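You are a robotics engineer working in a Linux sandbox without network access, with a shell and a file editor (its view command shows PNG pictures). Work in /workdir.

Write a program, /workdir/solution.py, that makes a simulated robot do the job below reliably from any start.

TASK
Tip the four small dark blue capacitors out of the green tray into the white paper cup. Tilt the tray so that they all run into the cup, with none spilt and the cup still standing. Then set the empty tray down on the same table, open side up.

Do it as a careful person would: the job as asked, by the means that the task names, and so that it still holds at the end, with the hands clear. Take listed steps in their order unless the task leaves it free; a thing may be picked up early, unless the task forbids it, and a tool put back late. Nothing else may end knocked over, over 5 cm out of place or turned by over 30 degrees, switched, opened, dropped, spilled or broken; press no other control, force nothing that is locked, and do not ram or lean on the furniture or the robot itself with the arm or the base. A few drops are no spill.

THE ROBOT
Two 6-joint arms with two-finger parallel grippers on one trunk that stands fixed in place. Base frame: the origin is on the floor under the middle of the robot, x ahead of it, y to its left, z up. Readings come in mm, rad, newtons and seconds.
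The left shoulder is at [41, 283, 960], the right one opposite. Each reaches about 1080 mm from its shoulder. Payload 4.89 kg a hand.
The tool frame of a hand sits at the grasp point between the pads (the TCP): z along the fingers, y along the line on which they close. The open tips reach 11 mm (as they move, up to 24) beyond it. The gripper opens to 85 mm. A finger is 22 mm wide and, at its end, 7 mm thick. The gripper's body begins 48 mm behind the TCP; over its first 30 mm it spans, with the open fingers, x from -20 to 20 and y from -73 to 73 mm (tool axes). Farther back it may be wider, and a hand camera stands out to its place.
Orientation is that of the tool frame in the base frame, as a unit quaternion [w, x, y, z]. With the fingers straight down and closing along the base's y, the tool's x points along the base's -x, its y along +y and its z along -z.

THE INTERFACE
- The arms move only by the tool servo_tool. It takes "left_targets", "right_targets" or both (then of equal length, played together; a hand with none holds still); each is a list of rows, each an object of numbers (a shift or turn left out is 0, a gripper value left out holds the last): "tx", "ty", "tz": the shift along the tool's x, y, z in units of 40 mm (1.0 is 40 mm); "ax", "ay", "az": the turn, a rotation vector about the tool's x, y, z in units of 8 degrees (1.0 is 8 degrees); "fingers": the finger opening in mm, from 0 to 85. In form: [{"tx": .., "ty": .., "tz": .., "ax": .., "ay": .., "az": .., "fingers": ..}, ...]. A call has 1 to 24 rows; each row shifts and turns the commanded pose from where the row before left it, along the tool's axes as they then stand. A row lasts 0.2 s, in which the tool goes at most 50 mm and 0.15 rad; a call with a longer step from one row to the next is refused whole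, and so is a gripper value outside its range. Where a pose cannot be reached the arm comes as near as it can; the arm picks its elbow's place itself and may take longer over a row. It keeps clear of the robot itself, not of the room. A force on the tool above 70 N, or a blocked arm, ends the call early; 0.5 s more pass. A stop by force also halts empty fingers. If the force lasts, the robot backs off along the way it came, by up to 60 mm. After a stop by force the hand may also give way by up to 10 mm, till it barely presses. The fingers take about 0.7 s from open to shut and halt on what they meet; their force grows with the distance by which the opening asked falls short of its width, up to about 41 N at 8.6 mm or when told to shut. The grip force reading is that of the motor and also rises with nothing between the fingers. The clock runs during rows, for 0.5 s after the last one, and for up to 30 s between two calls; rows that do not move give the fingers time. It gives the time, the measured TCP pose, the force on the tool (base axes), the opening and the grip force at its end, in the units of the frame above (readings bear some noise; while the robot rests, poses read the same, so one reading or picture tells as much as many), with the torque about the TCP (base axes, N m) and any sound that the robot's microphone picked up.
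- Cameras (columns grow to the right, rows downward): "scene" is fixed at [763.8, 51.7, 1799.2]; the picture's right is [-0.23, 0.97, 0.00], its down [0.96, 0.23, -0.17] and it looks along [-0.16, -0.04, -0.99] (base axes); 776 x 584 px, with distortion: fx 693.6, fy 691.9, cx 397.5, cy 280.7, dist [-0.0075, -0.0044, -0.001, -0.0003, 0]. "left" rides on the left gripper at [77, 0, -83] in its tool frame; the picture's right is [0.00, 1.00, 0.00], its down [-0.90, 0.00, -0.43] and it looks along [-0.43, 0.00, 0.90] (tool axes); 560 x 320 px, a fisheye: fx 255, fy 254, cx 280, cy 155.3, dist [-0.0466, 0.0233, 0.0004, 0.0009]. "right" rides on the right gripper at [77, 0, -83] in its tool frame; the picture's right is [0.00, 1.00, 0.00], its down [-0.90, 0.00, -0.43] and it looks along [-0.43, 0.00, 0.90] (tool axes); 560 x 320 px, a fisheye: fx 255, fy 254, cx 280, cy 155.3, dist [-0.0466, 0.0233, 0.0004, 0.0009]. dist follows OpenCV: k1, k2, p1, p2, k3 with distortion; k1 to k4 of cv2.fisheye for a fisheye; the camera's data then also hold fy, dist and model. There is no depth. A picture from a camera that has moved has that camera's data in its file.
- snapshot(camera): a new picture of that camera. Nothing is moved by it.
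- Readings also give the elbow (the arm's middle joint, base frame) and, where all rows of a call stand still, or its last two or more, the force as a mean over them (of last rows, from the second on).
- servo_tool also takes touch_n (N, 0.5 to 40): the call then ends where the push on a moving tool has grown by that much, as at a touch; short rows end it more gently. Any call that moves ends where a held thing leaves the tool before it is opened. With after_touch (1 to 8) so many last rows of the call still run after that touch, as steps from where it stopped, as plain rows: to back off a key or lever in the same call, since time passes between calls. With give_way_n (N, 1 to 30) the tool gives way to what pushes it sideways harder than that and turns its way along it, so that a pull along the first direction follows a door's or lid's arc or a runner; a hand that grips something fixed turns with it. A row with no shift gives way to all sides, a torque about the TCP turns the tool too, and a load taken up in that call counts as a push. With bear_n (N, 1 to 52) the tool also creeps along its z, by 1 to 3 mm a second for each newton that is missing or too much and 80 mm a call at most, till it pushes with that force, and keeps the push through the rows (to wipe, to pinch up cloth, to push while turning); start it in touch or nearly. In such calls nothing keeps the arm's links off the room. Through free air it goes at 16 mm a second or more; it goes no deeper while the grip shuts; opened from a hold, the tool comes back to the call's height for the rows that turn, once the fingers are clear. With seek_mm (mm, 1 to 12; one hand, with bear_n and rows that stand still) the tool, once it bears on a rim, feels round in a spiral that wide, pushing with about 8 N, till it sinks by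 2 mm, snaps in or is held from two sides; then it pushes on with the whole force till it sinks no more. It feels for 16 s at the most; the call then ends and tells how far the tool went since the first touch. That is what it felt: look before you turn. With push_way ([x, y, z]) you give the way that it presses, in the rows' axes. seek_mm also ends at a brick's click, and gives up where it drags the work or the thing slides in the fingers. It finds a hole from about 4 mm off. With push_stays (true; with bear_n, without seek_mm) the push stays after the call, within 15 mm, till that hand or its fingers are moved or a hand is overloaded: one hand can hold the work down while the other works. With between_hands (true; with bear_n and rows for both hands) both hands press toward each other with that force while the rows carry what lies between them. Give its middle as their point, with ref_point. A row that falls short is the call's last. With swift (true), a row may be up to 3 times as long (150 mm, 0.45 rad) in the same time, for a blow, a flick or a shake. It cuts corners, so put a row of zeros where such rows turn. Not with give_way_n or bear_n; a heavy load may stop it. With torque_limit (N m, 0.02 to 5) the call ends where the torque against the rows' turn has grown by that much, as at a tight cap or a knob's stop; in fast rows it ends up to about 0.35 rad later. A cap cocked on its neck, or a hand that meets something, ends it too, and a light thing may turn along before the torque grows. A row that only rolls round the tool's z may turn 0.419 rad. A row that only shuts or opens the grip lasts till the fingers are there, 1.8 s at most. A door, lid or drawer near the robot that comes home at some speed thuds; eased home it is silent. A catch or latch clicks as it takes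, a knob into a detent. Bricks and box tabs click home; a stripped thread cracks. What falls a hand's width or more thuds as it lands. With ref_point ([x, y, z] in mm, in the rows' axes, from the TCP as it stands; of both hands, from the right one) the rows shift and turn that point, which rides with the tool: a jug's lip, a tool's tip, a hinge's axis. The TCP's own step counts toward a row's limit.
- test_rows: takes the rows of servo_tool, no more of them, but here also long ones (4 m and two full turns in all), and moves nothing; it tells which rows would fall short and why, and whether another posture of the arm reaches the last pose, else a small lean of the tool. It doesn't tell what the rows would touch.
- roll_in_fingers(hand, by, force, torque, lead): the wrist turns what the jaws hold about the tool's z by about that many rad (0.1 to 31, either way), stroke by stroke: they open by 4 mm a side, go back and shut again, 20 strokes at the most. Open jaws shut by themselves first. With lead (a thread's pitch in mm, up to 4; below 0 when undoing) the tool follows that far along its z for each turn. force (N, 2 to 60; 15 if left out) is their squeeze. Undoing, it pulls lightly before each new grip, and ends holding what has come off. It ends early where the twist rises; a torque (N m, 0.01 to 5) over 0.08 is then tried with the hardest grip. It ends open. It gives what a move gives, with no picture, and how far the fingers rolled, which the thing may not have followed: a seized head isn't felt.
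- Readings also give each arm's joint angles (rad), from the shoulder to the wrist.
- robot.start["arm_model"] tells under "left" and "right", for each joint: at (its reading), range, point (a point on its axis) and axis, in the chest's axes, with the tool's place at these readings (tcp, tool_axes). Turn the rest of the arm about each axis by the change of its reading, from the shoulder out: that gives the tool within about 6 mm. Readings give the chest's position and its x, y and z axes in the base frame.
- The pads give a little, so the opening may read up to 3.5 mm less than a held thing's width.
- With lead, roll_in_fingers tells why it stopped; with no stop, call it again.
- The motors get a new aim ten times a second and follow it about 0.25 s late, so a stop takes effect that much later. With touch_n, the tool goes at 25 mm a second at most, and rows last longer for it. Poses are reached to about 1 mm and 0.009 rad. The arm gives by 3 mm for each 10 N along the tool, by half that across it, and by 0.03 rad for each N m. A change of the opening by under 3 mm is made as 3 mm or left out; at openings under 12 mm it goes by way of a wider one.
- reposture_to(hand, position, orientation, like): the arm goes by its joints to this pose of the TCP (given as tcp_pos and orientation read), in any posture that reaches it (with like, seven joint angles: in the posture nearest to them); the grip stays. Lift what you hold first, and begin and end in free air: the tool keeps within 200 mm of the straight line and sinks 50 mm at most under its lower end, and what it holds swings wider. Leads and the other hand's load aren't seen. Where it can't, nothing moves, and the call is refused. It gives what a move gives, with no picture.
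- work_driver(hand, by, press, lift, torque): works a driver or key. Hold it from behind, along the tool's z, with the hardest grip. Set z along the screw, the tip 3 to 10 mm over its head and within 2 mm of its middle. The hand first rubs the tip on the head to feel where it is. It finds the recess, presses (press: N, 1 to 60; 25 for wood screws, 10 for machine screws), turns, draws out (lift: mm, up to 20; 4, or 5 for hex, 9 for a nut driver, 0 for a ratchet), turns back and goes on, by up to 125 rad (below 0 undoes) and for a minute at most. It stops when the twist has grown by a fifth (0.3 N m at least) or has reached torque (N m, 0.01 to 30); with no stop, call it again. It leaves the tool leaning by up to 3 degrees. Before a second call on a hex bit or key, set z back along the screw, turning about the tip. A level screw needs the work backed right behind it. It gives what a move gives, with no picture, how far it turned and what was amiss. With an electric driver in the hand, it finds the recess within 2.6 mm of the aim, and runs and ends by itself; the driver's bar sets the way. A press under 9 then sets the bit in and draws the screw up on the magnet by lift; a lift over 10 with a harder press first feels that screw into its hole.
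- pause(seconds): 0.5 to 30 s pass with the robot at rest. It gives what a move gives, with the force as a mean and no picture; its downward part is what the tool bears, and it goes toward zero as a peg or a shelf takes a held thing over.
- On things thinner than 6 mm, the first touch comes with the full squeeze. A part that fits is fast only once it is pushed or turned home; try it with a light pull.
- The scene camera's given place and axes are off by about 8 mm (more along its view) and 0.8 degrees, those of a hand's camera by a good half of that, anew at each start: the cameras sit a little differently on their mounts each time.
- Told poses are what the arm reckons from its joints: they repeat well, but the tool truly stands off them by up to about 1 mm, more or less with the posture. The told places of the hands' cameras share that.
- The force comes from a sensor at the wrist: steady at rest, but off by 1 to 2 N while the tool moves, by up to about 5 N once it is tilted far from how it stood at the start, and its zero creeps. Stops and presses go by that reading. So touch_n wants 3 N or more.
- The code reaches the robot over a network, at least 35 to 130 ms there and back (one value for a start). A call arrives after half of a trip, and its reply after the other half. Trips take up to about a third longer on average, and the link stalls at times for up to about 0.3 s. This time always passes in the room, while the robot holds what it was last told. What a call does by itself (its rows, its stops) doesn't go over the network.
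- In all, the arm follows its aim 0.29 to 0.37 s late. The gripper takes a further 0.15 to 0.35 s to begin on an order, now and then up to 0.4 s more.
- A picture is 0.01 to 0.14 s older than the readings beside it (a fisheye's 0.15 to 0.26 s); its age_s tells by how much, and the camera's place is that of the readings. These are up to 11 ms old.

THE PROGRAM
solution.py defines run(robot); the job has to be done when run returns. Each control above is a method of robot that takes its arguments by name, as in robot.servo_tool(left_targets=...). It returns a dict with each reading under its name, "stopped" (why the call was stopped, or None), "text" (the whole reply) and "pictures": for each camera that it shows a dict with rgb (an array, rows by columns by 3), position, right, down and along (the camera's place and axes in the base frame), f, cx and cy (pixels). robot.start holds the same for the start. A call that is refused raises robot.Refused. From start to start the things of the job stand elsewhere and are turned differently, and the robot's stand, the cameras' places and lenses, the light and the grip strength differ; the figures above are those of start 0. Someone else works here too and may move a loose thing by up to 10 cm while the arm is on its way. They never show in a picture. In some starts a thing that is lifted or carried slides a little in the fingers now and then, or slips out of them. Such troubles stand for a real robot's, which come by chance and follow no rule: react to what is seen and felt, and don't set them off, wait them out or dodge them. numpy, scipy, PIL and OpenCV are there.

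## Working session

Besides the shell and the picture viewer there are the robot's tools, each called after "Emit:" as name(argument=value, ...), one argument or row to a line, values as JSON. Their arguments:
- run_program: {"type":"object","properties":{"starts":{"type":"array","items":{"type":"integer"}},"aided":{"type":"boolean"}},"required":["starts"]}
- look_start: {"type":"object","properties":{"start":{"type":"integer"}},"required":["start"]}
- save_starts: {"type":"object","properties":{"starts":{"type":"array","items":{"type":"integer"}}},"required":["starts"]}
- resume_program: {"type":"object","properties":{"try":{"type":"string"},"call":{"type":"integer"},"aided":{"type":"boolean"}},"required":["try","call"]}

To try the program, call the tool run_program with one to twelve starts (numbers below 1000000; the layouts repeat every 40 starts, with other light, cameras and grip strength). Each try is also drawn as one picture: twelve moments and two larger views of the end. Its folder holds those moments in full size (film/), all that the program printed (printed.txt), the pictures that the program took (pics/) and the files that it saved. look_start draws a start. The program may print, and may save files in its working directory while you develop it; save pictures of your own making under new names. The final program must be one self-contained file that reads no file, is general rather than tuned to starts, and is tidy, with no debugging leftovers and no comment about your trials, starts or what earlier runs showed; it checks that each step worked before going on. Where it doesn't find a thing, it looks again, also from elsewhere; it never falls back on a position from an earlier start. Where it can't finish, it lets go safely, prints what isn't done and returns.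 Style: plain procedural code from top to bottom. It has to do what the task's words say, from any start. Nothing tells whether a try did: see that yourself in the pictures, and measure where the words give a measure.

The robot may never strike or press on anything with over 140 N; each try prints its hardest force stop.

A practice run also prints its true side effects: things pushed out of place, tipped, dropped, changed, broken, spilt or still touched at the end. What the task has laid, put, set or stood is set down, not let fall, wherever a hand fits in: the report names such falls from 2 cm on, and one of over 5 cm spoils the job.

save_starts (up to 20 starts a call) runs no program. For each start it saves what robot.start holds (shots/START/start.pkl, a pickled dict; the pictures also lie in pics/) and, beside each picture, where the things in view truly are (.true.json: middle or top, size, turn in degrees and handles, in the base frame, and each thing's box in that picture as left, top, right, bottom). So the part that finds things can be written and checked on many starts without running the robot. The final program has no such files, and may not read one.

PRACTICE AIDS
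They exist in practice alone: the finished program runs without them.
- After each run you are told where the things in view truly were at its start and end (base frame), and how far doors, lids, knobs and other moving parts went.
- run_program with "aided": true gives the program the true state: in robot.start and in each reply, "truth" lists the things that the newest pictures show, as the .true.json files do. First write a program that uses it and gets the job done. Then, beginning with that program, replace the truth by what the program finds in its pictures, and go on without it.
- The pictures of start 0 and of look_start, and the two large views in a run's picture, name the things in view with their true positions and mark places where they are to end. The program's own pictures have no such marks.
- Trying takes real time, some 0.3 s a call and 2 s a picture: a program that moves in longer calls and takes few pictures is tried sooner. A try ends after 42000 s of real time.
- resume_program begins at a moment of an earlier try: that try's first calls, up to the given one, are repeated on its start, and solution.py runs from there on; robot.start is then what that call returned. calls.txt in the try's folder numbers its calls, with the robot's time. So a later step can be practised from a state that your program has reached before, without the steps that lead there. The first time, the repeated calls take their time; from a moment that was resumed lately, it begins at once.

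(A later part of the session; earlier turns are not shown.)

View /workdir/dev/m.png

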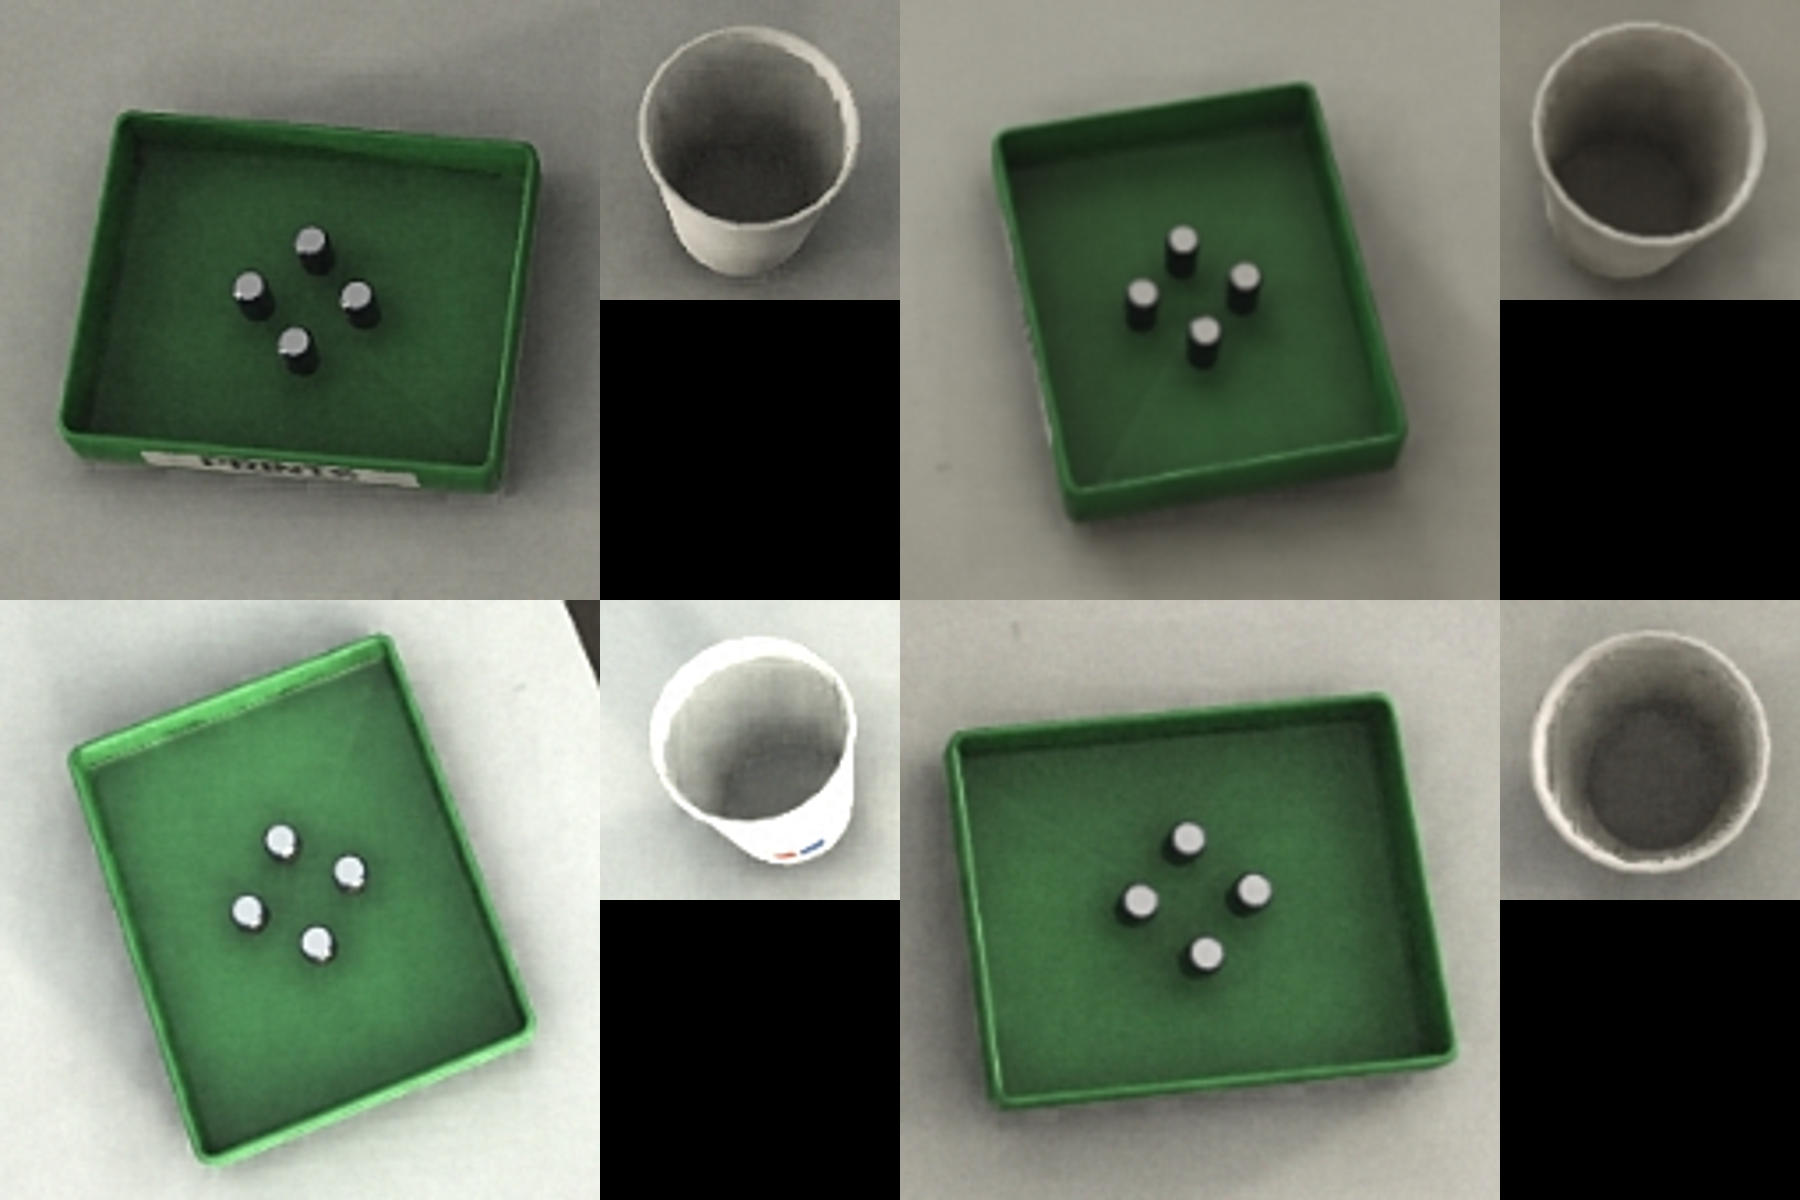

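```bash
cd /workdir; cat > dev/kin.py <<'E'
import numpy as np, pickle
from scipy.spatial.transform import Rotation as Rot
def rv(v):
    a=np.linalg.norm(v)
    if a<1e-12: return np.eye(3)
    k=v/a; K=np.array([[0,-k[2],k[1]],[k[2],0,-k[0]],[-k[1],k[0],0]])
    return np.eye(3)+np.sin(a)*K+(1-np.cos(a))*K@K
def log(R):
    c=np.clip((np.trace(R)-1)/2,-1,1); a=np.arccos(c)
    w=np.array([R[2,1]-R[1,2],R[0,2]-R[2,0],R[1,0]-R[0,1]])/2
    if a<1e-6: return w
    if a>3.1: return Rot.from_matrix(R).as_rotvec()
    return w*a/np.sin(a)
class Arm:
    def __init__(s,st,side):
        m=st['arm_model'][side]; k=[0,1,3,4,5,6]
        C=np.array(st['chest axes']).T; c=np.array(st['chest position'])
        s.q0=np.array(m['at'])[k]; s.rng=np.array(m['range'])[k]
        s.P=np.array(m['point'])[k]@C.T+c; s.A=np.array(m['axis'])[k]@C.T; s.A/=np.linalg.norm(s.A,axis=1)[:,None]
        s.t=C@np.array(m['tcp'])+c; s.R=C@np.array(m['tool_axes']).T
    def fk(s,q):
        R=np.eye(3); p=np.zeros(3); P=[];A=[]
        for i in range(6):
            Pi=R@s.P[i]+p; Ai=R@s.A[i]; P.append(Pi);A.append(Ai)
            Q=rv(Ai*(q[i]-s.q0[i])); R=Q@R; p=Q@(p-Pi)+Pi
        return R@s.t+p,R@s.R,np.array(P),np.array(A)
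    def ik(s,q,p,R,n=12):
        q=q.copy()
        for _ in range(n):
            t,T,P,A=s.fk(q)
            e=np.r_[(p-t)/300,log(R@T.T)]
            if np.linalg.norm(e)<2e-3: return q,True,P
            J=np.r_[np.cross(A,t-P).T/300,A.T]
            d=J.T@np.linalg.solve(J@J.T+1e-4*np.eye(6),e)
            q+=d*min(1,0.5/np.abs(d).max())
        return q,False,P
E
cat > dev/search.py <<'E'
import sys; sys.path.insert(0,'dev')
from kin import *
import itertools
st=pickle.load(open('shots/0/start.pkl','rb'))
arms={s:Arm(st,s) for s in('left','right')}
Z=np.array([0,0,1.])
def interp(p0,R0,p1,R1):
    w=log(R1@R0.T); n=int(max(np.linalg.norm(p1-p0)/120,np.linalg.norm(w)/0.35))+1
    return [(p0+(p1-p0)*i/n,rv(w*i/n)@R0) for i in range(1,n+1)]
def ev(side,tray,cup,n,t,lam,camup,cs,psi,verbose=False):
    arm=arms[side]; half=np.array([65,80,0.])
    z=t*np.sin(lam)-Z*np.cos(lam); x=(t*np.cos(lam)+Z*np.sin(lam))*camup; R=np.c_[x,np.cross(z,x),z]
    g=tray+n*half+Z*22
    corner=tray+cs*half+Z*30
    d=cs/np.linalg.norm(cs)
    poses=interp(arm.t,arm.R,g+Z*100,R)+[(g,R)]
    Y=rv(Z*psi); dd=Y@d; ax=np.cross(Z,dd)
    for i,th in enumerate(np.radians([0,20,40,60,80,100,120,140])):
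        Q=rv(ax*th)@Y; p=cup+Z*(100+(35 if th<1.2 else 0))+Q@(g-corner)
        if i==0: poses+=interp(g+Z*100,R,p,Q@R)
        else: poses.append((p,Q@R))
    q=arm.q0.copy(); lim=9; sing=9; clr=999; el=9; trav=0
    for i,(p,Rr) in enumerate(poses):
        q2,ok,P=arm.ik(q,p,Rr)
        if not ok: return None
        trav+=np.abs(q2-q).max(); q=q2
        lim=min(lim,(q-arm.rng[:,0]).min(),(arm.rng[:,1]-q).min())
        sing=min(sing,abs(np.sin(q[4])))
        pts=np.array([P[2],P[3],P[4],P[5],p+Rr@[0,0,-242],p+Rr@[77,0,-83]])
        clr=min(clr,(pts[:,2]-740-np.array([60,60,55,45,55,30])).min())
        if verbose: print(q.round(2),p.round(),Rr[:,2].round(2),(pts[:,2]-740).round())
        if lim<0 or clr<0: return None
    return lim,sing,clr,trav
if __name__=='__main__':
  X=np.array([1.,0,0]);Yv=np.array([0,1.,0])
  lay=[(710,20),(860,20),(860,220),(710,220)]
  res=[]
  for side in('left','right'):
    for n in (X,-X,Yv,-Yv):
        for sg in(1,-1):
            t=np.cross(Z,n)*sg
            for lam,camup in((40,1),(20,-1),(0.1,1)):
                for cs in (t-n,-t-n,t+n):
                    for psi in(-60,-30,0,30,60):
                        rs=[]
                        for l in lay:
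                            tr=np.array([*l,740.]); r=ev(side,tr,tr+[19,-221,0],n,t,np.radians(lam),camup,cs,np.radians(psi))
                            if r is None: break
                            rs.append(r)
                        else:
                            rs=np.array(rs); m=rs.min(0)
                            res.append((min(m[0]/0.4,m[1]/0.6,m[2]/60),side,n[:2],t[:2],lam,camup,cs[:2],psi,m[:3].round(2),rs[:,3].max().round(1)))
  res.sort(key=lambda r:-r[0])
  for r in res[:70]: print(*r)
E
time python3 dev/search.py
```

```text
real	0m4.702s
user	0m4.796s
sys	0m0.048s
```

```bash
cd /workdir; cat > dev/t.py <<'E'
import sys; sys.path.insert(0,'dev')
from search import *
X=np.array([1.,0,0]);Yv=np.array([0,1.,0])
tr=np.array([810,220,740.])
print(ev('left',tr,tr+[19,-221,0],-X,-Yv,np.radians(40),1,X-Yv,0,True))
print(ev('left',tr,tr+[19,-221,0],Yv,X,np.radians(40),1,X-Yv,0,True))
print(ev('left',tr,tr+[19,-221,0],Yv,X,np.radians(20),-1,X-Yv,0,True))
E
python3 dev/t.py
```

```text
[0.07 0.1  1.46 1.48 1.44 0.36] [ 561.  220. 1139.] [-0.09 -0.12 -0.99] [643. 646. 646. 539. 638. 490.]
[0.   0.22 1.5  1.58 1.3  0.59] [ 607.  220. 1070.] [-0.14 -0.27 -0.95] [634. 575. 575. 465. 561. 429.]
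[-0.05  0.36  1.53  1.71  1.16  0.82] [ 653.  220. 1000.] [-0.14 -0.41 -0.9 ] [618. 496. 496. 389. 479. 367.]
[-0.1   0.5   1.55  1.88  1.01  1.09] [699. 220. 931.] [-0.09 -0.54 -0.84] [592. 411. 411. 310. 394. 302.]
[-0.13  0.66  1.56  2.11  0.88  1.4 ] [745. 220. 862.] [-0.   -0.64 -0.77] [555. 318. 318. 231. 307. 235.]
[-0.13  0.82  1.59  2.3   0.88  1.4 ] [745. 220. 762.] [-0.   -0.64 -0.77] [509. 218. 218. 131. 207. 135.]
[-0.03  0.64  1.61  2.23  0.87  1.53] [722. 150. 864.] [ 0.   -0.64 -0.77] [560. 312. 312. 233. 310. 238.]
[0.08 0.64 1.64 2.34 0.88 1.67] [699.  79. 867.] [ 0.   -0.64 -0.77] [561. 306. 306. 236. 312. 240.]
[0.15 0.66 1.31 1.81 1.09 1.77] [703.  75. 918.] [-0.2  -0.44 -0.88] [556. 406. 406. 303. 390. 283.]
[0.22 0.88 0.73 1.22 1.26 1.9 ] [720.  58. 964.] [-0.42 -0.22 -0.88] [491. 476. 475. 349. 437. 308.]
None
[ 0.17  0.05  1.45  1.5   1.69 -0.16] [ 548.  229. 1170.] [ 0.02  0.12 -0.99] [644. 670. 670. 571. 670. 514.]
[ 0.19  0.11  1.51  1.65  1.8  -0.47] [ 581.  238. 1131.] [ 0.08  0.22 -0.97] [642. 623. 623. 529. 627. 478.]
[ 0.21  0.16  1.59  1.85  1.9  -0.81] [ 613.  247. 1093.] [ 0.16  0.3  -0.94] [639. 570. 570. 487. 581. 443.]
[ 0.21  0.22  1.67  2.1   1.96 -1.17] [ 646.  256. 1054.] [ 0.27  0.34 -0.9 ] [635. 512. 512. 443. 533. 410.]
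[ 0.19  0.28  1.76  2.38  1.98 -1.57] [ 679.  265. 1016.] [ 0.38  0.34 -0.86] [628. 451. 451. 398. 485. 376.]
[ 0.15  0.37  1.82  2.67  1.95 -1.98] [712. 273. 977.] [ 0.48  0.3  -0.82] [616. 391. 391. 355. 437. 343.]
[ 0.1   0.47  1.84  2.91  1.85 -2.39] [744. 282. 939.] [ 0.57  0.22 -0.79] [599. 335. 335. 312. 391. 308.]
[ 0.04  0.58  1.83  3.08  1.71 -2.78] [777. 291. 900.] [ 0.62  0.12 -0.77] [576. 285. 285. 270. 348. 273.]
[-0.02  0.69  1.78  3.16  1.56 -3.16] [810. 300. 862.] [ 0.64 -0.   -0.77] [549. 243. 243. 231. 307. 235.]
None
[0.09 0.07 1.57 1.73 1.58 0.09] [ 589.  240. 1122.] [ 0.09 -0.   -1.  ] [644. 614. 614. 523. 623. 458.]
[0.05 0.23 1.65 2.05 1.58 0.04] [ 663.  260. 1035.] [ 0.17 -0.   -0.98] [634. 516. 516. 435. 533. 363.]
[0.01 0.43 1.65 2.34 1.57 0.01] [736. 280. 949.] [ 0.26 -0.   -0.97] [607. 416. 416. 346. 442. 269.]
[-0.02  0.66  1.57  2.58  1.56 -0.02] [810. 300. 862.] [ 0.34  0.   -0.94] [556. 315. 315. 256. 349. 174.]
[-0.02  0.82  1.6   2.77  1.56 -0.02] [810. 300. 762.] [ 0.34  0.   -0.94] [509. 215. 215. 156. 249.  74.]
[0.09 0.64 1.59 2.58 1.6  0.08] [787. 230. 864.] [ 0.34  0.   -0.94] [559. 318. 318. 258. 352. 176.]
[0.2  0.64 1.58 2.57 1.64 0.19] [764. 159. 867.] [ 0.34  0.   -0.94] [560. 321. 321. 261. 354. 179.]
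[0.26 0.7  1.21 1.95 1.83 0.22] [769. 154. 922.] [ 0.1   0.24 -0.97] [544. 412. 412. 319. 416. 255.]
[0.32 1.   0.52 1.22 1.99 0.3 ] [787. 136. 971.] [-0.13  0.47 -0.88] [451. 472. 472. 355. 443. 317.]
None
```

```bash
cd /workdir; cat > dev/search2.py <<'E'
import sys; sys.path.insert(0,'dev')
from kin import *
st=pickle.load(open('shots/0/start.pkl','rb'))
arms={s:Arm(st,s) for s in('left','right')}
Z=np.array([0,0,1.])
def wrap(a): return (a+np.pi)%(2*np.pi)-np.pi
def ev(side,tray,cup,n,t,lam,camup,cs,az,verbose=False,s=0):
    arm=arms[side]; half=np.array([65,80,0.])
    z=t*np.sin(lam)-Z*np.cos(lam); x=(t*np.cos(lam)+Z*np.sin(lam))*camup; R=np.c_[x,np.cross(z,x),z]
    g=tray+n*half+Z*22+t*s
    corner=tray+cs*half+Z*30
    d=cs/np.linalg.norm(cs); ax=np.cross(Z,d)
    poses=[(g+Z*80,R),(g,R)]
    rad=np.arctan2(*(cup-arm.P[0])[1::-1])
    for i,th in enumerate(np.radians([0,20,40,60,80,100,120,140])):
        Q=rv(ax*th); zz=Q@z
        a=rad+az-np.arctan2(zz[1],zz[0])
        Q=rv(Z*a)@Q
        p=cup+Z*(100+(25 if th<0.8 else 0))+Q@(g-corner)
        if th<0.6: p[2]-=70; p[0]-=50
        poses.append((p,Q@R))
    q=arm.q0.copy(); lim=9; sing=9; clr=999; el=9; trav=0
    for i,(p,Rr) in enumerate(poses):
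        if i==0:
            # seed roll
            w=np.arctan2(Rr[1,1]*0+-Rr[0,1],Rr[1,1]); q[5]=q[5]+(w if side=='right' else w)*(1 if side=='left' else -1)*1
        q2,ok,P=arm.ik(q,p,Rr,40)
        if not ok:
            if verbose: print('ik',i,p,q2)
            return None
        if i==0: q2[5]=wrap(q2[5])
        else: trav+=np.abs(q2-q).max()
        q=q2
        lim=min(lim,(q-arm.rng[:,0]).min(),(arm.rng[:,1]-q).min())
        sing=min(sing,abs(np.sin(q[4])))
        pts=np.array([P[2],P[3],P[4],P[5],p+Rr@[0,0,-242],p+Rr@[77,0,-83]])
        clr=min(clr,(pts[:,2]-740-np.array([60,60,55,45,55,25])).min())
        if verbose: print(q.round(2),p.round(),Rr[:,2].round(2),(pts[:,2]-740).round())
        if lim<0 or clr<0: return None
    return lim,sing,clr,trav
if __name__=='__main__':
  X=np.array([1.,0,0]);Yv=np.array([0,1.,0])
  lay=[(860,20),(860,220),(710,20),(710,220)]
  res=[]
  for side in('left','right'):
    for n in (X,-X,Yv,-Yv):
        for sg in(1,-1):
            t=np.cross(Z,n)*sg
            for lam,camup in((45,1),(30,1),(30,-1),(0.1,1)):
                for cs in (t-n,-t-n,t+n):
                    for az in(-40,-20,0,20,40):
                        rs=[]
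                        for l in lay:
                            tr=np.array([*l,740.]); r=ev(side,tr,tr+[19,-221,0],n,t,np.radians(lam),camup,cs,np.radians(az))
                            if r is None: break
                            rs.append(r)
                        else:
                            rs=np.array(rs); m=rs.min(0)
                            res.append((round(min(m[0]/0.4,m[1]/0.6,m[2]/40),2),side,'n',n[:2],'t',t[:2]+0,lam,camup,'c',cs[:2],az,m[:3].round(2),rs[:,3].max().round(1)))
  res.sort(key=lambda r:-r[0])
  for r in res[:70]: print(*r)
E
time python3 dev/search2.py
```

```text
real	0m5.510s
user	0m5.682s
sys	0m0.028s
```

```bash
cd /workdir; cat > dev/t.py <<'E'
import sys; sys.path.insert(0,'dev')
from search2 import *
np.set_printoptions(suppress=True,linewidth=200)
X=np.array([1.,0,0]);Yv=np.array([0,1.,0])
for l in ((860,20),(760,120)):
  tr=np.array([*l,740.])
  for side in('left','right'):
    print(side,l)
    print(ev(side,tr,tr+[19,-221,0],Yv,X,np.radians(45),1,X-Yv,0,True))
    print(ev(side,tr,tr+[19,-221,0],-Yv,X,np.radians(45),1,X+Yv,0,True))
    print(ev(side,tr,tr+[19,-221,0],Yv,X,np.radians(30),-1,X-Yv,0,True))
E
python3 dev/t.py
```

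```text
left (860, 20)
[ 0.28  0.92  1.42  3.11  1.77 -2.94] [860. 100. 842.] [ 0.71  0.   -0.71] [476. 204. 204. 202. 273. 215.]
[ 0.28  1.06  1.39  3.22  1.77 -2.94] [860. 100. 762.] [ 0.71  0.   -0.71] [426. 124. 124. 122. 193. 135.]
[ 0.3   1.12  1.17  3.04  1.33 -3.39] [874. -34. 787.] [ 0.56 -0.43 -0.71] [406. 150. 150. 147. 218. 160.]
None
[ 0.48  1.08  1.06  2.87  1.9  -2.79] [860. -60. 842.] [ 0.71  0.   -0.71] [420. 207. 207. 203. 273. 215.]
[ 0.48  1.21  1.03  2.97  1.9  -2.79] [860. -60. 762.] [ 0.71  0.   -0.71] [370. 127. 127. 122. 193. 135.]
[ 0.72  1.15  1.1   3.03  1.62 -3.09] [ 681. -289.  787.] [ 0.56 -0.43 -0.71] [394. 148. 148. 147. 218. 160.]
None
[0.26 0.89 1.29 2.69 1.7  0.23] [860. 100. 842.] [ 0.5   0.   -0.87] [488. 263. 263. 225. 312. 135.]
[0.26 1.01 1.29 2.81 1.7  0.23] [860. 100. 762.] [ 0.5   0.   -0.87] [446. 183. 183. 145. 232.  55.]
[ 0.32  1.1   1.02  2.62  1.41 -0.28] [874. -34. 787.] [ 0.4  -0.3  -0.87] [413. 209. 209. 170. 257.  80.]
ik 3 [ 965.57220205 -105.93341677  841.89753063] [ 0.37491737  1.46950758  0.03345723  1.85521448  1.47455724 -1.00468609]
None
right (860, 20)
[ 0.53  1.14  0.94  2.79  1.93 -2.75] [860. 100. 842.] [ 0.71  0.   -0.71] [397. 208. 208. 202. 273. 215.]
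[ 0.53  1.26  0.9   2.88  1.93 -2.75] [860. 100. 762.] [ 0.71  0.   -0.71] [348. 128. 128. 122. 193. 135.]
[ 0.33  0.86  1.8   3.45  1.62 -3.09] [725. -63. 787.] [ 0.68  0.18 -0.71] [496. 148. 148. 147. 218. 160.]
None
[ 0.33  0.95  1.34  3.06  1.8  -2.9 ] [860. -60. 842.] [ 0.71  0.   -0.71] [465. 205. 205. 203. 273. 215.]
[ 0.33  1.09  1.32  3.16  1.8  -2.9 ] [860. -60. 762.] [ 0.71  0.   -0.71] [416. 125. 124. 122. 193. 135.]
[-0.23  0.84  1.84  3.4   1.23 -3.5 ] [ 808. -372.  787.] [ 0.68  0.18 -0.71] [503. 152. 152. 147. 218. 160.]
None
[0.5  1.14 0.77 2.38 1.81 0.44] [860. 100. 842.] [ 0.5   0.   -0.87] [397. 266. 266. 225. 312. 135.]
[0.5  1.24 0.78 2.49 1.81 0.44] [860. 100. 762.] [ 0.5   0.   -0.87] [356. 186. 186. 145. 232.  55.]
[0.32 0.79 1.71 3.02 1.6  0.05] [725. -63. 787.] [ 0.48  0.13 -0.87] [520. 207. 207. 170. 257.  80.]
[0.31 0.91 1.16 2.43 1.59 0.79] [838. -35. 842.] [ 0.34  0.09 -0.93] [481. 293. 293. 235. 328. 159.]
[0.17 1.11 0.51 2.09 1.53 1.51] [ 992. -112.  961.] [ 0.44  0.12 -0.89] [409. 391. 391. 348. 437. 296.]
[0.08 0.92 0.99 2.64 1.45 1.86] [ 987. -184.  974.] [ 0.65  0.17 -0.74] [477. 346. 346. 339. 413. 317.]
[0.   0.82 1.34 3.2  1.35 2.08] [ 949. -231.  995.] [ 0.84  0.22 -0.5 ] [510. 290. 290. 326. 376. 336.]
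[-0.07  0.86  1.55  3.76  1.25  2.28] [ 903. -267.  998.] [ 0.95  0.25 -0.2 ] [498. 208. 208. 286. 306. 328.]
[-0.13  1.01  1.57  4.29  1.18  2.53] [ 859. -298.  982.] [0.96 0.26 0.13] [444. 112. 112. 224. 211. 291.]
[-0.17  1.24  1.4   4.7   1.18  2.81] [ 829. -326.  948.] [0.87 0.23 0.44] [358.  15.  15. 147. 103. 232.]
None
left (760, 120)
[ 0.16  0.73  1.87  3.37  1.68 -3.03] [760. 200. 842.] [ 0.71  0.   -0.71] [538. 203. 203. 202. 273. 215.]
[ 0.16  0.9   1.84  3.52  1.68 -3.03] [760. 200. 762.] [ 0.71  0.   -0.71] [484. 123. 123. 122. 193. 135.]
[ 0.2   0.9   1.7   3.33  1.27 -3.45] [770.  67. 787.] [ 0.57 -0.41 -0.71] [485. 151. 151. 147. 218. 160.]
None
[ 0.42  0.83  1.62  3.19  1.86 -2.84] [760.  40. 842.] [ 0.71  0.   -0.71] [507. 206. 206. 202. 273. 215.]
[ 0.42  0.98  1.59  3.32  1.86 -2.84] [760.  40. 762.] [ 0.71  0.   -0.71] [456. 126. 126. 122. 193. 135.]
[ 0.72  0.93  1.63  3.34  1.63 -3.08] [ 582. -192.  787.] [ 0.57 -0.41 -0.71] [475. 148. 148. 147. 218. 160.]
None
[0.14 0.66 1.77 2.94 1.64 0.13] [760. 200. 842.] [ 0.5   0.   -0.87] [557. 262. 262. 225. 312. 135.]
[0.14 0.81 1.77 3.1  1.64 0.13] [760. 200. 762.] [ 0.5   0.   -0.87] [513. 182. 182. 145. 232.  55.]
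[ 0.23  0.83  1.59  2.91  1.38 -0.35] [770.  67. 787.] [ 0.4  -0.29 -0.87] [505. 210. 210. 170. 257.  80.]
[ 0.31  1.    0.98  2.32  1.46 -1.05] [863.  -3. 842.] [ 0.29 -0.21 -0.93] [449. 294. 294. 235. 328. 159.]
ik 4 [ 919.14446125 -132.71614131  961.13852693] [ 0.41700566  1.39194473 -0.06228854  1.79305614  1.47606836 -1.7813448 ]
None
right (760, 120)
[ 0.7   1.12  0.96  2.74  2.04 -2.61] [760. 200. 842.] [ 0.71  0.   -0.71] [405. 212. 212. 202. 273. 215.]
[ 0.7   1.24  0.93  2.83  2.04 -2.61] [760. 200. 762.] [ 0.71  0.   -0.71] [356. 132. 132. 122. 193. 135.]
[ 0.51  0.81  1.97  3.56  1.63 -3.08] [605.  19. 787.] [ 0.65  0.29 -0.71] [513. 148. 148. 147. 218. 160.]
None
[ 0.52  0.9   1.45  3.06  1.93 -2.75] [760.  40. 842.] [ 0.71  0.   -0.71] [483. 208. 208. 203. 273. 215.]
[ 0.52  1.04  1.42  3.18  1.93 -2.75] [760.  40. 762.] [ 0.71  0.   -0.71] [434. 128. 128. 122. 193. 135.]
[-0.11  0.78  2.02  3.51  1.21 -3.53] [ 734. -274.  787.] [ 0.65  0.29 -0.71] [522. 153. 153. 147. 218. 160.]
None
[0.66 1.11 0.83 2.36 1.88 0.59] [760. 200. 842.] [ 0.5   0.   -0.87] [409. 270. 270. 225. 312. 135.]
[0.66 1.21 0.83 2.47 1.88 0.59] [760. 200. 762.] [ 0.5   0.   -0.87] [369. 190. 190. 145. 232.  55.]
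[0.5  0.71 1.88 3.12 1.61 0.07] [605.  19. 787.] [ 0.46  0.2  -0.87] [542. 207. 207. 170. 257.  80.]
[0.48 0.79 1.39 2.55 1.59 0.81] [712.  65. 842.] [ 0.32  0.14 -0.93] [518. 293. 293. 235. 328. 159.]
[0.32 0.89 0.93 2.29 1.53 1.51] [877.   4. 961.] [ 0.42  0.18 -0.89] [487. 391. 391. 348. 437. 296.]
[0.22 0.77 1.27 2.77 1.44 1.85] [883. -68. 974.] [ 0.62  0.27 -0.74] [524. 346. 346. 339. 413. 317.]
[0.13 0.7  1.57 3.31 1.32 2.06] [ 853. -120.  995.] [ 0.79  0.35 -0.5 ] [544. 290. 290. 326. 376. 336.]
[0.05 0.76 1.76 3.88 1.21 2.28] [ 813. -162.  998.] [ 0.9  0.4 -0.2] [527. 208. 208. 286. 306. 328.]
[-0.02  0.94  1.77  4.43  1.13  2.54] [ 775. -200.  982.] [0.91 0.4  0.13] [469. 112. 112. 224. 211. 291.]
[-0.07  1.18  1.61  4.86  1.13  2.84] [ 749. -232.  948.] [0.82 0.36 0.44] [383.  15.  15. 147. 103. 232.]
None
```

```bash
cd /workdir; cat > dev/exp_head.py <<'E'
import numpy as np, pickle
from scipy.spatial.transform import Rotation as Rot
np.set_printoptions(suppress=True,linewidth=200,precision=2)
Z=np.array([0,0,1.]);X=np.array([1.,0,0]);Y=np.array([0,1.,0])
def rv(v): return Rot.from_rotvec(v).as_matrix()
def log(R): return Rot.from_matrix(R).as_rotvec()
S={}
def pose(h):
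    q=S['r'][h+'_orientation']
    return np.array(S['r'][h+'_tcp_pos'],float),Rot.from_quat([*q[1:],q[0]]).as_matrix()
def path(robot,h,poses,fingers=None,mm=40,rad=0.13,hold=0,**kw):
    p,R=pose(h); rows=[]
    for p1,R1 in poses:
        w=log(R.T@R1); n=max(1,int(np.ceil(max(np.linalg.norm(p1-p)/mm,np.linalg.norm(w)/rad))))
        d=(p1-p)/n
        for i in range(n):
            t=R.T@d/40; a=np.degrees(w/n)/8
            row=dict(tx=t[0],ty=t[1],tz=t[2],ax=a[0],ay=a[1],az=a[2])
            if fingers is not None: row['fingers']=fingers
            rows.append({k:float(v) for k,v in row.items()}); R=R@rv(w/n)
        p=p1
    rows+=[dict(tx=0.)]*hold
    for i in range(0,len(rows),24):
        r=robot.servo_tool(**{h+'_targets':rows[i:i+24]},**kw); S['r']=r
        if r['stopped']: print('STOP',r['stopped']); break
    pp,RR=pose(h)
    print(h,'t',r['clock'],'err',pp-p,np.degrees(log(RR@R.T)),'q',r[h+'_joint angles'],'F',r[h+'_ft_force'],r[h+'_wrist_torque'],'w',r[h+'_gripper_width'],r[h+'_grasp_force'])
    return r
def snap(robot,c,name=None):
    r=robot.snapshot(camera=c)
    if name: pickle.dump(r,open(name+'.pkl','wb'))
    return r
def things(r,n): return [t for t in r['truth'] if t['name']==n] if isinstance(r['truth'],list) else [t for t in r['truth']['things'] if t['name']==n]
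E
cat dev/exp_head.py > solution.py; cat >> solution.py <<'E'
def run(robot):
    S['r']=robot.start
    print(robot.start['truth'])
    tray=np.array(things(robot.start,'print tray')[0]['centre'])-15*Z
    cup=np.array(things(robot.start,'paper cup')[0]['centre'])+46*Z
    h='right'; lam=np.radians(45); n=-X; t=Y
    z=t*np.sin(lam)-Z*np.cos(lam); x=t*np.cos(lam)+Z*np.sin(lam); R=np.c_[x,np.cross(z,x),z]
    g=tray+n*63.5+Z*26-t*10
    p,R0=pose('left'); path(robot,'left',[(p+[-50,250,0],R0)])
    r=path(robot,h,[(g+Z*130,R)],fingers=30)
    print(r['text'],r.keys(),r['pictures'].keys())
    r=snap(robot,h,'a0'); print(r['text'],r.keys())
    path(robot,h,[(g+Z*50,R)]); snap(robot,h,'a1')
    path(robot,h,[(g,R)],mm=10); snap(robot,h,'a2')
    r=path(robot,h,[(g,R)],fingers=0,hold=3); print(r['text'])
    r=path(robot,h,[(g+Z*30,R)],mm=6,hold=3); r=snap(robot,h,'a3'); print(r['truth'])
    d=(t-n)/2**.5; ax=np.cross(Z,d); corner=tray+t*80-n*65+Z*30
    def at(th,yaw,c):
        Q=rv(Z*np.radians(yaw))@rv(ax*np.radians(th)); return c+Q@(g-corner),Q@R
    c0=tray+[30,-30,70]
    path(robot,h,[at(0,-30,corner+[20,-40,60])],mm=15,rad=0.05)
    for th in (10,20,30,40,50,60):
        path(robot,h,[at(th,-30-th*0.9,c0+Z*30)],mm=15,rad=0.04,hold=3); r=snap(robot,h,f'b{th}'); print(th,r['truth'])
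    path(robot,h,[at(60,-84,c0+Z*70),at(60,-84,cup+Z*30)],mm=15,rad=0.04,hold=3)
    for th in (70,80,90,95,100,105,110,115,120,125,130):
        yaw=-84+(th-60)*0.6
        o=rv(Z*np.radians(yaw))@d
        path(robot,h,[at(th,yaw,cup+Z*(max(0,90-th)*0.5+2)-o*8)],mm=15,rad=0.03,hold=3); r=snap(robot,h,f'b{th}'); print(th,S['r']['text'][-100:],r['truth'])
    snap(robot,'scene','c')
E
```

```text
(no output)
```

Emit:
run_program(
  starts=[8],
  aided=true,
)

```text
start 8: the program ran to its end; ended at 57 s after 50 calls; force stops 0; side effects: print tray tipped; print tray is still touched; picture: runs/002_start8/film.png
truly, at the start (base frame, mm): print tray middle [710.0, 120.0, 755.0], turned -90.0 degrees; paper cup middle [729.0, -101.0, 786.0], turned 177.0 degrees; capacitor middle [710.0, 100.0, 755.0], turned 180.0 degrees; capacitor middle [710.0, 140.0, 755.0], turned 180.0 degrees; capacitor middle [730.0, 120.0, 755.0], turned 180.0 degrees; capacitor middle [690.0, 120.0, 755.0], turned 180.0 degrees; third wall-side table top top [945.0, 534.0, 740.0], turned -89.0 degrees
truly, at the end (base frame, mm): print tray middle [714.0, -108.0, 935.0], turned -95.0 degrees; paper cup middle [722.0, -103.0, 786.0], turned 178.0 degrees; capacitor middle [699.0, -112.0, 865.0], turned 72.0 degrees; capacitor middle [701.0, -93.0, 847.0], turned 65.0 degrees; capacitor middle [700.0, -103.0, 856.0], turned 74.0 degrees; capacitor middle [705.0, -85.0, 856.0], turned 69.0 degrees; third wall-side table top top [945.0, 534.0, 740.0], turned -89.0 degrees; mini camera middle [808.0, -455.0, 749.0], turned -81.0 degrees
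, 1.0, 0.0], [-0.0001, 0.0, 1.0]] [{'name': 'print tray', 'centre': [715.0, -109.0, 935.0], 'size': [160.0, 130.0, 30.0], 'yaw': -95.0, 'tilt': 101, 'foot_top_z': [831.0, 1038.0]}, {'name': 'paper cup', 'centre': [722.0, -103.0, 786.0], 'size': [78.0, 74.0, 92.0], 'yaw': 178.0, 'tilt': 0, 'foot_top_z': [740.0, 832.0]}, {'name': 'capacitor', 'centre': [700.0, -112.0, 865.0], 'size': [13.0, 13.0, 22.0], 'yaw': 72.0, 'tilt': 101, 'foot_top_z': [855.0, 874.0]}, {'name': 'capacitor', 'centre': [702.0, -94.0, 847.0], 'size': [13.0, 13.0, 22.0], 'yaw': 65.0, 'tilt': 101, 'foot_top_z': [836.0, 858.0]}, {'name': 'capacitor', 'centre': [701.0, -103.0, 856.0], 'size': [13.0, 13.0, 22.0], 'yaw': 74.0, 'tilt': 101, 'foot_top_z': [847.0, 864.0]}, {'name': 'capacitor', 'centre': [706.0, -85.0, 856.0], 'size': [13.0, 13.0, 22.0], 'yaw': 68.0, 'tilt': 101, 'foot_top_z': [845.0, 867.0]}, {'name': 'third wall-side table top', 'top': [945.0, 534.0, 740.0], 'size': [1580.0, 690.0], 'yaw': -89.0}, {'name': 'mini camera', 'centre': [808.0, -455.0, 749.0], 'size': [19.0, 30.0, 19.0], 'yaw': -81.0, 'tilt': 0, 'foot_top_z': [740.0, 759.0]}]
right t 57.2 err [-69.5   -9.8   28.37] [ -3.08 -29.35 -18.03] q [0.047, 1.293, 0.0, 0.073, 0.342, 0.764, 2.71] F [-0.5, -0.6, 0.1] [0.0, -0.08, -0.22] w 2.9 27.2
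130 
chest position: [-0.0, -0.0, 959.9]
chest axes: [[1.0, 0.0, 0.0], [0.0, 1.0, 0.0], [0.0, 0.0, 1.0]] [{'name': 'print tray', 'centre': [714.0, -108.0, 935.0], 'size': [160.0, 130.0, 30.0], 'yaw': -95.0, 'tilt': 101, 'foot_top_z': [831.0, 1038.0]}, {'name': 'paper cup', 'centre': [722.0, -103.0, 786.0], 'size': [78.0, 74.0, 92.0], 'yaw': 178.0, 'tilt': 0, 'foot_top_z': [740.0, 832.0]}, {'name': 'capacitor', 'centre': [699.0, -112.0, 865.0], 'size': [13.0, 13.0, 22.0], 'yaw': 72.0, 'tilt': 101, 'foot_top_z': [855.0, 874.0]}, {'name': 'capacitor', 'centre': [701.0, -93.0, 847.0], 'size': [13.0, 13.0, 22.0], 'yaw': 65.0, 'tilt': 101, 'foot_top_z': [836.0, 858.0]}, {'name': 'capacitor', 'centre': [700.0, -103.0, 856.0], 'size': [13.0, 13.0, 22.0], 'yaw': 74.0, 'tilt': 101, 'foot_top_z': [847.0, 864.0]}, {'name': 'capacitor', 'centre': [705.0, -85.0, 856.0], 'size': [13.0, 13.0, 22.0], 'yaw': 69.0, 'tilt': 101, 'foot_top_z': [845.0, 867.0]}, {'name': 'third wall-side table top', 'top': [945.0, 534.0, 740.0], 'size': [1580.0, 690.0], 'yaw': -89.0}, {'name': 'mini camera', 'centre': [808.0, -455.0, 749.0], 'size': [19.0, 30.0, 19.0], 'yaw': -81.0, 'tilt': 0, 'foot_top_z': [740.0, 759.0]}]
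```

```bash
cd /workdir; ls runs/002_start8 runs/002_start8/pics | head -80; grep -v "^\(chest\|left_\|right_\)" runs/002_start8/printed.txt | cut -c1-330 | head -90; head -20 runs/002_start8/calls.txt
```

```text
runs/002_start8:
a0.pkl
a1.pkl
a2.pkl
a3.pkl
b10.pkl
b100.pkl
b105.pkl
b110.pkl
b115.pkl
b120.pkl
b125.pkl
b130.pkl
b20.pkl
b30.pkl
b40.pkl
b50.pkl
b60.pkl
b70.pkl
b80.pkl
b90.pkl
b95.pkl
c.pkl
calls.txt
film
film.png
pics
printed.txt
solution.py

runs/002_start8/pics:
000_left.json
000_left.png
000_right.json
000_right.png
000_scene.json
000_scene.png
004_right.json
004_right.png
006_right.json
006_right.png
008_right.json
008_right.png
012_right.json
012_right.png
016_right.json
016_right.png
018_right.json
018_right.png
020_right.json
020_right.png
022_right.json
022_right.png
024_right.json
024_right.png
028_right.json
028_right.png
035_right.json
035_right.png
038_right.json
038_right.png
040_right.json
040_right.png
043_right.json
043_right.png
045_right.json
045_right.png
047_right.json
047_right.png
049_right.json
049_right.png
052_right.json
052_right.png
054_right.json
054_right.png
056_right.json
056_right.png
058_right.json
058_right.png
059_scene.json
[{'name': 'print tray', 'centre': [710.0, 120.0, 755.0], 'size': [160.0, 130.0, 30.0], 'yaw': -90.0, 'tilt': 0, 'foot_top_z': [740.0, 770.0]}, {'name': 'paper cup', 'centre': [729.0, -101.0, 786.0], 'size': [78.0, 74.0, 92.0], 'yaw': 177.0, 'tilt': 0, 'foot_top_z': [740.0, 832.0]}, {'name': 'capacitor', 'centre': [710.0, 100.0, 
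left t 2.0 err [-0.8 -0.5 -0.3] [-0.23 -0.11 -0.  ] q [-0.342, -0.22, 0.0, 1.789, 1.567, 1.567, -0.344] F [0.2, -0.6, 0.1] [0.09, 0.01, -0.01] w 85.2 0.1
right t 5.5 err [-0.1 -0.1 -0.3] [-0.28  0.3   0.12] q [0.354, 0.709, 0.0, 1.545, 2.578, 0.848, 2.051] F [-0.1, -0.1, 0.4] [0.04, 0.03, -0.06] w 30.0 0.0
clock: 5.5
right joints allow a turn about the tool's z of: [0.873, -5.061]
taken dict_keys(['stopped', 'text', 'taken', 'truth', 'pictures'])
right t 6.7 err [1.  0.3 0.1] [ 0.44 -0.21  0.09] q [0.351, 0.841, 0.0, 1.564, 2.744, 0.838, 2.051] F [-0.2, -0.5, 1.0] [0.04, 0.05, -0.06] w 30.0 0.1
right t 8.6 err [ 0.4 -0.1  2.1] [ 0.   -0.25 -0.45] q [0.353, 0.925, 0.0, 1.56, 2.826, 0.848, 2.059] F [0.2, 0.5, 3.9] [0.07, -0.03, -0.05] w 30.4 0.3
right t 10.2 err [0.5 0.4 2.6] [ 0.08 -0.12  0.3 ] q [0.353, 0.925, 0.0, 1.555, 2.813, 0.843, 2.047] F [0.0, 0.1, 9.4] [0.09, 0.04, -0.04] w 2.9 27.8
clock: 10.2
right joints allow a turn about the tool's z of: [0.873, -5.061]
right t 12.6 err [-0.8 -0.4 -5.2] [-0.21  0.22  0.09] q [0.353, 0.88, 0.0, 1.562, 2.77, 0.846, 2.049] F [0.0, -0.1, -1.0] [0.08, 0.11, -0.07] w 2.9 26.7
[{'name': 'print tray', 'centre': [709.0, 121.0, 777.0], 'size': [160.0, 130.0, 30.0], 'yaw': -90.0, 'tilt': 1, 'foot_top_z': [761.0, 792.0]}, {'name': 'paper cup', 'centre': [729.0, -101.0, 786.0], 'size': [78.0, 74.0, 92.0], 'yaw': 177.0, 'tilt': 0, 'foot_top_z': [740.0, 832.0]}, {'name': 'capacitor', 'centre': [711.0, 101.0, 
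right t 15.6 err [0.48 0.19 0.6 ] [-0.3  -0.2  -0.18] q [0.497, 0.841, 0.0, 1.642, 3.189, 1.197, 2.73] F [0.8, -0.7, -1.7] [0.21, 0.15, 0.03] w 2.9 27.6
right t 18.1 err [-0.34 -0.2  -1.09] [ 0.17 -0.02 -0.09] q [0.489, 0.637, 0.0, 1.833, 3.068, 1.237, 2.896] F [0.4, -0.6, -1.7] [0.22, 0.11, 0.02] w 2.9 27.3
10 [{'name': 'print tray', 'centre': [637.0, 69.0, 839.0], 'size': [160.0, 130.0, 30.0], 'yaw': -128.0, 'tilt': 10, 'foot_top_z': [806.0, 872.0]}, {'name': 'paper cup', 'centre': [729.0, -101.0, 786.0], 'size': [78.0, 74.0, 92.0], 'yaw': 177.0, 'tilt': 0, 'foot_top_z': [740.0, 832.0]}, {'name': 'capacitor', 'centre': [627.0, 52.
right t 20.0 err [-1.97 -5.06 -4.28] [ 0.23 -1.72  1.96] q [0.515, 0.616, 0.0, 1.721, 2.857, 1.262, 3.061] F [0.0, -0.4, -1.6] [0.18, 0.07, -0.02] w 2.9 26.9
20 [{'name': 'print tray', 'centre': [637.0, 82.0, 855.0], 'size': [160.0, 130.0, 30.0], 'yaw': -134.0, 'tilt': 19, 'foot_top_z': [808.0, 902.0]}, {'name': 'paper cup', 'centre': [729.0, -101.0, 786.0], 'size': [78.0, 74.0, 92.0], 'yaw': 177.0, 'tilt': 0, 'foot_top_z': [740.0, 832.0]}, {'name': 'capacitor', 'centre': [705.0, 74.
right t 21.0 err [-17.12 -24.56 -27.29] [ -1.33 -11.    10.87] q [0.513, 0.616, 0.0, 1.705, 2.827, 1.258, 3.061] F [0.1, -0.4, -1.5] [0.16, 0.08, -0.01] w 2.9 27.0
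30 [{'name': 'print tray', 'centre': [639.0, 82.0, 856.0], 'size': [160.0, 130.0, 30.0], 'yaw': -134.0, 'tilt': 19, 'foot_top_z': [808.0, 904.0]}, {'name': 'paper cup', 'centre': [729.0, -101.0, 786.0], 'size': [78.0, 74.0, 92.0], 'yaw': 177.0, 'tilt': 0, 'foot_top_z': [740.0, 832.0]}, {'name': 'capacitor', 'centre': [706.0, 74.
right t 21.9 err [-39.26 -38.55 -48.15] [ -3.77 -20.13  19.84] q [0.508, 0.616, 0.0, 1.696, 2.813, 1.25, 3.061] F [0.1, 0.0, -1.6] [0.13, 0.08, -0.03] w 2.9 27.4
40 [{'name': 'print tray', 'centre': [641.0, 82.0, 857.0], 'size': [160.0, 130.0, 30.0], 'yaw': -134.0, 'tilt': 20, 'foot_top_z': [808.0, 906.0]}, {'name': 'paper cup', 'centre': [729.0, -101.0, 786.0], 'size': [78.0, 74.0, 92.0], 'yaw': 177.0, 'tilt': 0, 'foot_top_z': [740.0, 832.0]}, {'name': 'capacitor', 'centre': [708.0, 74.
right t 22.9 err [-65.35 -44.76 -66.88] [ -7.86 -29.08  28.25] q [0.503, 0.618, 0.0, 1.689, 2.798, 1.239, 3.061] F [0.1, 0.0, -1.1] [0.07, 0.12, -0.02] w 2.9 27.2
50 [{'name': 'print tray', 'centre': [643.0, 82.0, 857.0], 'size': [160.0, 130.0, 30.0], 'yaw': -134.0, 'tilt': 20, 'foot_top_z': [808.0, 907.0]}, {'name': 'paper cup', 'centre': [729.0, -101.0, 786.0], 'size': [78.0, 74.0, 92.0], 'yaw': 177.0, 'tilt': 0, 'foot_top_z': [740.0, 832.0]}, {'name': 'capacitor', 'centre': [709.0, 74.
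right t 25.1 err [-93.3  -42.05 -81.2 ] [-13.65 -37.33  36.51] q [0.501, 0.616, 0.0, 1.677, 2.772, 1.237, 3.06] F [0.0, -0.4, -1.6] [0.17, 0.07, -0.02] w 2.9 27.6
60 [{'name': 'print tray', 'centre': [644.0, 82.0, 859.0], 'size': [160.0, 130.0, 30.0], 'yaw': -134.0, 'tilt': 21, 'foot_top_z': [808.0, 910.0]}, {'name': 'paper cup', 'centre': [729.0, -101.0, 786.0], 'size': [78.0, 74.0, 92.0], 'yaw': 177.0, 'tilt': 0, 'foot_top_z': [740.0, 832.0]}, {'name': 'capacitor', 'centre': [710.0, 74.
right t 29.9 err [ 14.8   -8.75 -46.5 ] [-13.33 -37.16  36.39] q [0.209, 0.508, 0.0, 1.649, 2.52, 1.114, 2.775] F [0.1, -0.3, -1.2] [0.14, 0.12, -0.01] w 2.9 27.1
right t 39.6 err [  2.25 -11.52  -8.82] [-0.46 -9.52 11.77] q [0.108, 0.562, 0.0, 1.4, 1.845, 0.843, 3.065] F [-0.4, 0.0, -0.3] [0.02, -0.02, -0.09] w 2.9 27.4
70 
right t 43.4 err [-0.92 -2.26 -0.56] [ 0.54 -1.34  1.58] q [0.068, 0.681, 0.0, 1.178, 1.443, 0.738, 3.06] F [-0.5, -0.4, -0.3] [0.04, -0.02, -0.16] w 2.9 27.0
80 
right t 46.9 err [ 0.15 -0.42  0.5 ] [-0.52 -0.12 -0.34] q [0.051, 0.876, 0.0, 0.834, 1.0, 0.735, 2.901] F [-0.7, 0.1, 0.0] [-0.02, -0.06, -0.15] w 2.9 26.7
90 
right t 49.1 err [-0.42  0.07  0.14] [-0.34 -0.13 -0.11] q [0.049, 1.025, 0.0, 0.569, 0.73, 0.75, 2.801] F [-0.6, -0.3, 0.5] [-0.07, -0.12, -0.19] w 2.9 27.4
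95 
right t 51.3 err [-1.23  0.06 -0.05] [-0.16 -0.7  -0.57] q [0.047, 1.288, 0.0, 0.066, 0.361, 0.768, 2.726] F [-0.6, -0.2, -0.2] [0.02, -0.06, -0.19] w 2.9 27.7
100 
right t 52.2 err [-13.77   2.02   2.43] [-1.16 -5.09 -3.71] q [0.047, 1.297, 0.0, 0.054, 0.347, 0.764, 2.723] F [-0.9, -0.3, 0.1] [-0.02, -0.1, -0.22] w 2.9 27.2
105  position: [0.1, -0.0, 959.9]
right t 53.2 err [-25.44   1.54   4.85] [ -2.04 -10.05  -6.6 ] q [0.047, 1.293, 0.0, 0.061, 0.351, 0.766, 2.721] F [-1.0, -0.3, -0.2] [0.02, -0.06, -0.22] w 2.9 27.0
110 
right t 54.1 err [-37.32   0.74   9.68] [ -2.65 -14.64  -9.57] q [0.047, 1.3, 0.0, 0.051, 0.337, 0.764, 2.717] F [-0.7, -0.5, -0.2] [0.03, -0.06, -0.23] w 2.9 27.8
115  position: [0.1, -0.0, 959.9]
right t 55.3 err [-49.32  -1.84  14.7 ] [ -3.03 -19.52 -12.46] q [0.047, 1.281, 0.0, 0.094, 0.358, 0.766, 2.714] F [-0.3, -0.5, 0.0] [0.0, -0.07, -0.2] w 2.9 26.8
120 
right t 56.2 err [-59.44  -5.62  20.84] [ -3.15 -24.29 -15.4 ] q [0.045, 1.3, 0.0, 0.058, 0.335, 0.763, 2.712] F [-0.4, -0.6, 0.1] [0.0, -0.07, -0.21] w 2.9 27.7
125 position: [-0.1, -0.0, 959.9]
right t 57.2 err [-69.5   -9.8   28.37] [ -3.08 -29.35 -18.03] q [0.047, 1.293, 0.0, 0.073, 0.342, 0.764, 2.71] F [-0.5, -0.6, 0.1] [0.0, -0.08, -0.22] w 2.9 27.2
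130 
1 2.0 s servo_tool
2 5.5 s servo_tool
3 5.6 s snapshot
4 6.7 s servo_tool
5 6.8 s snapshot
6 8.6 s servo_tool
7 8.7 s snapshot
8 10.2 s servo_tool
9 12.6 s servo_tool
10 12.7 s snapshot
11 15.6 s servo_tool
12 18.1 s servo_tool
13 18.2 s snapshot
14 20.0 s servo_tool
15 20.1 s snapshot
16 21.0 s servo_tool
17 21.1 s snapshot
18 21.9 s servo_tool
19 22.0 s snapshot
20 22.9 s servo_tool
```

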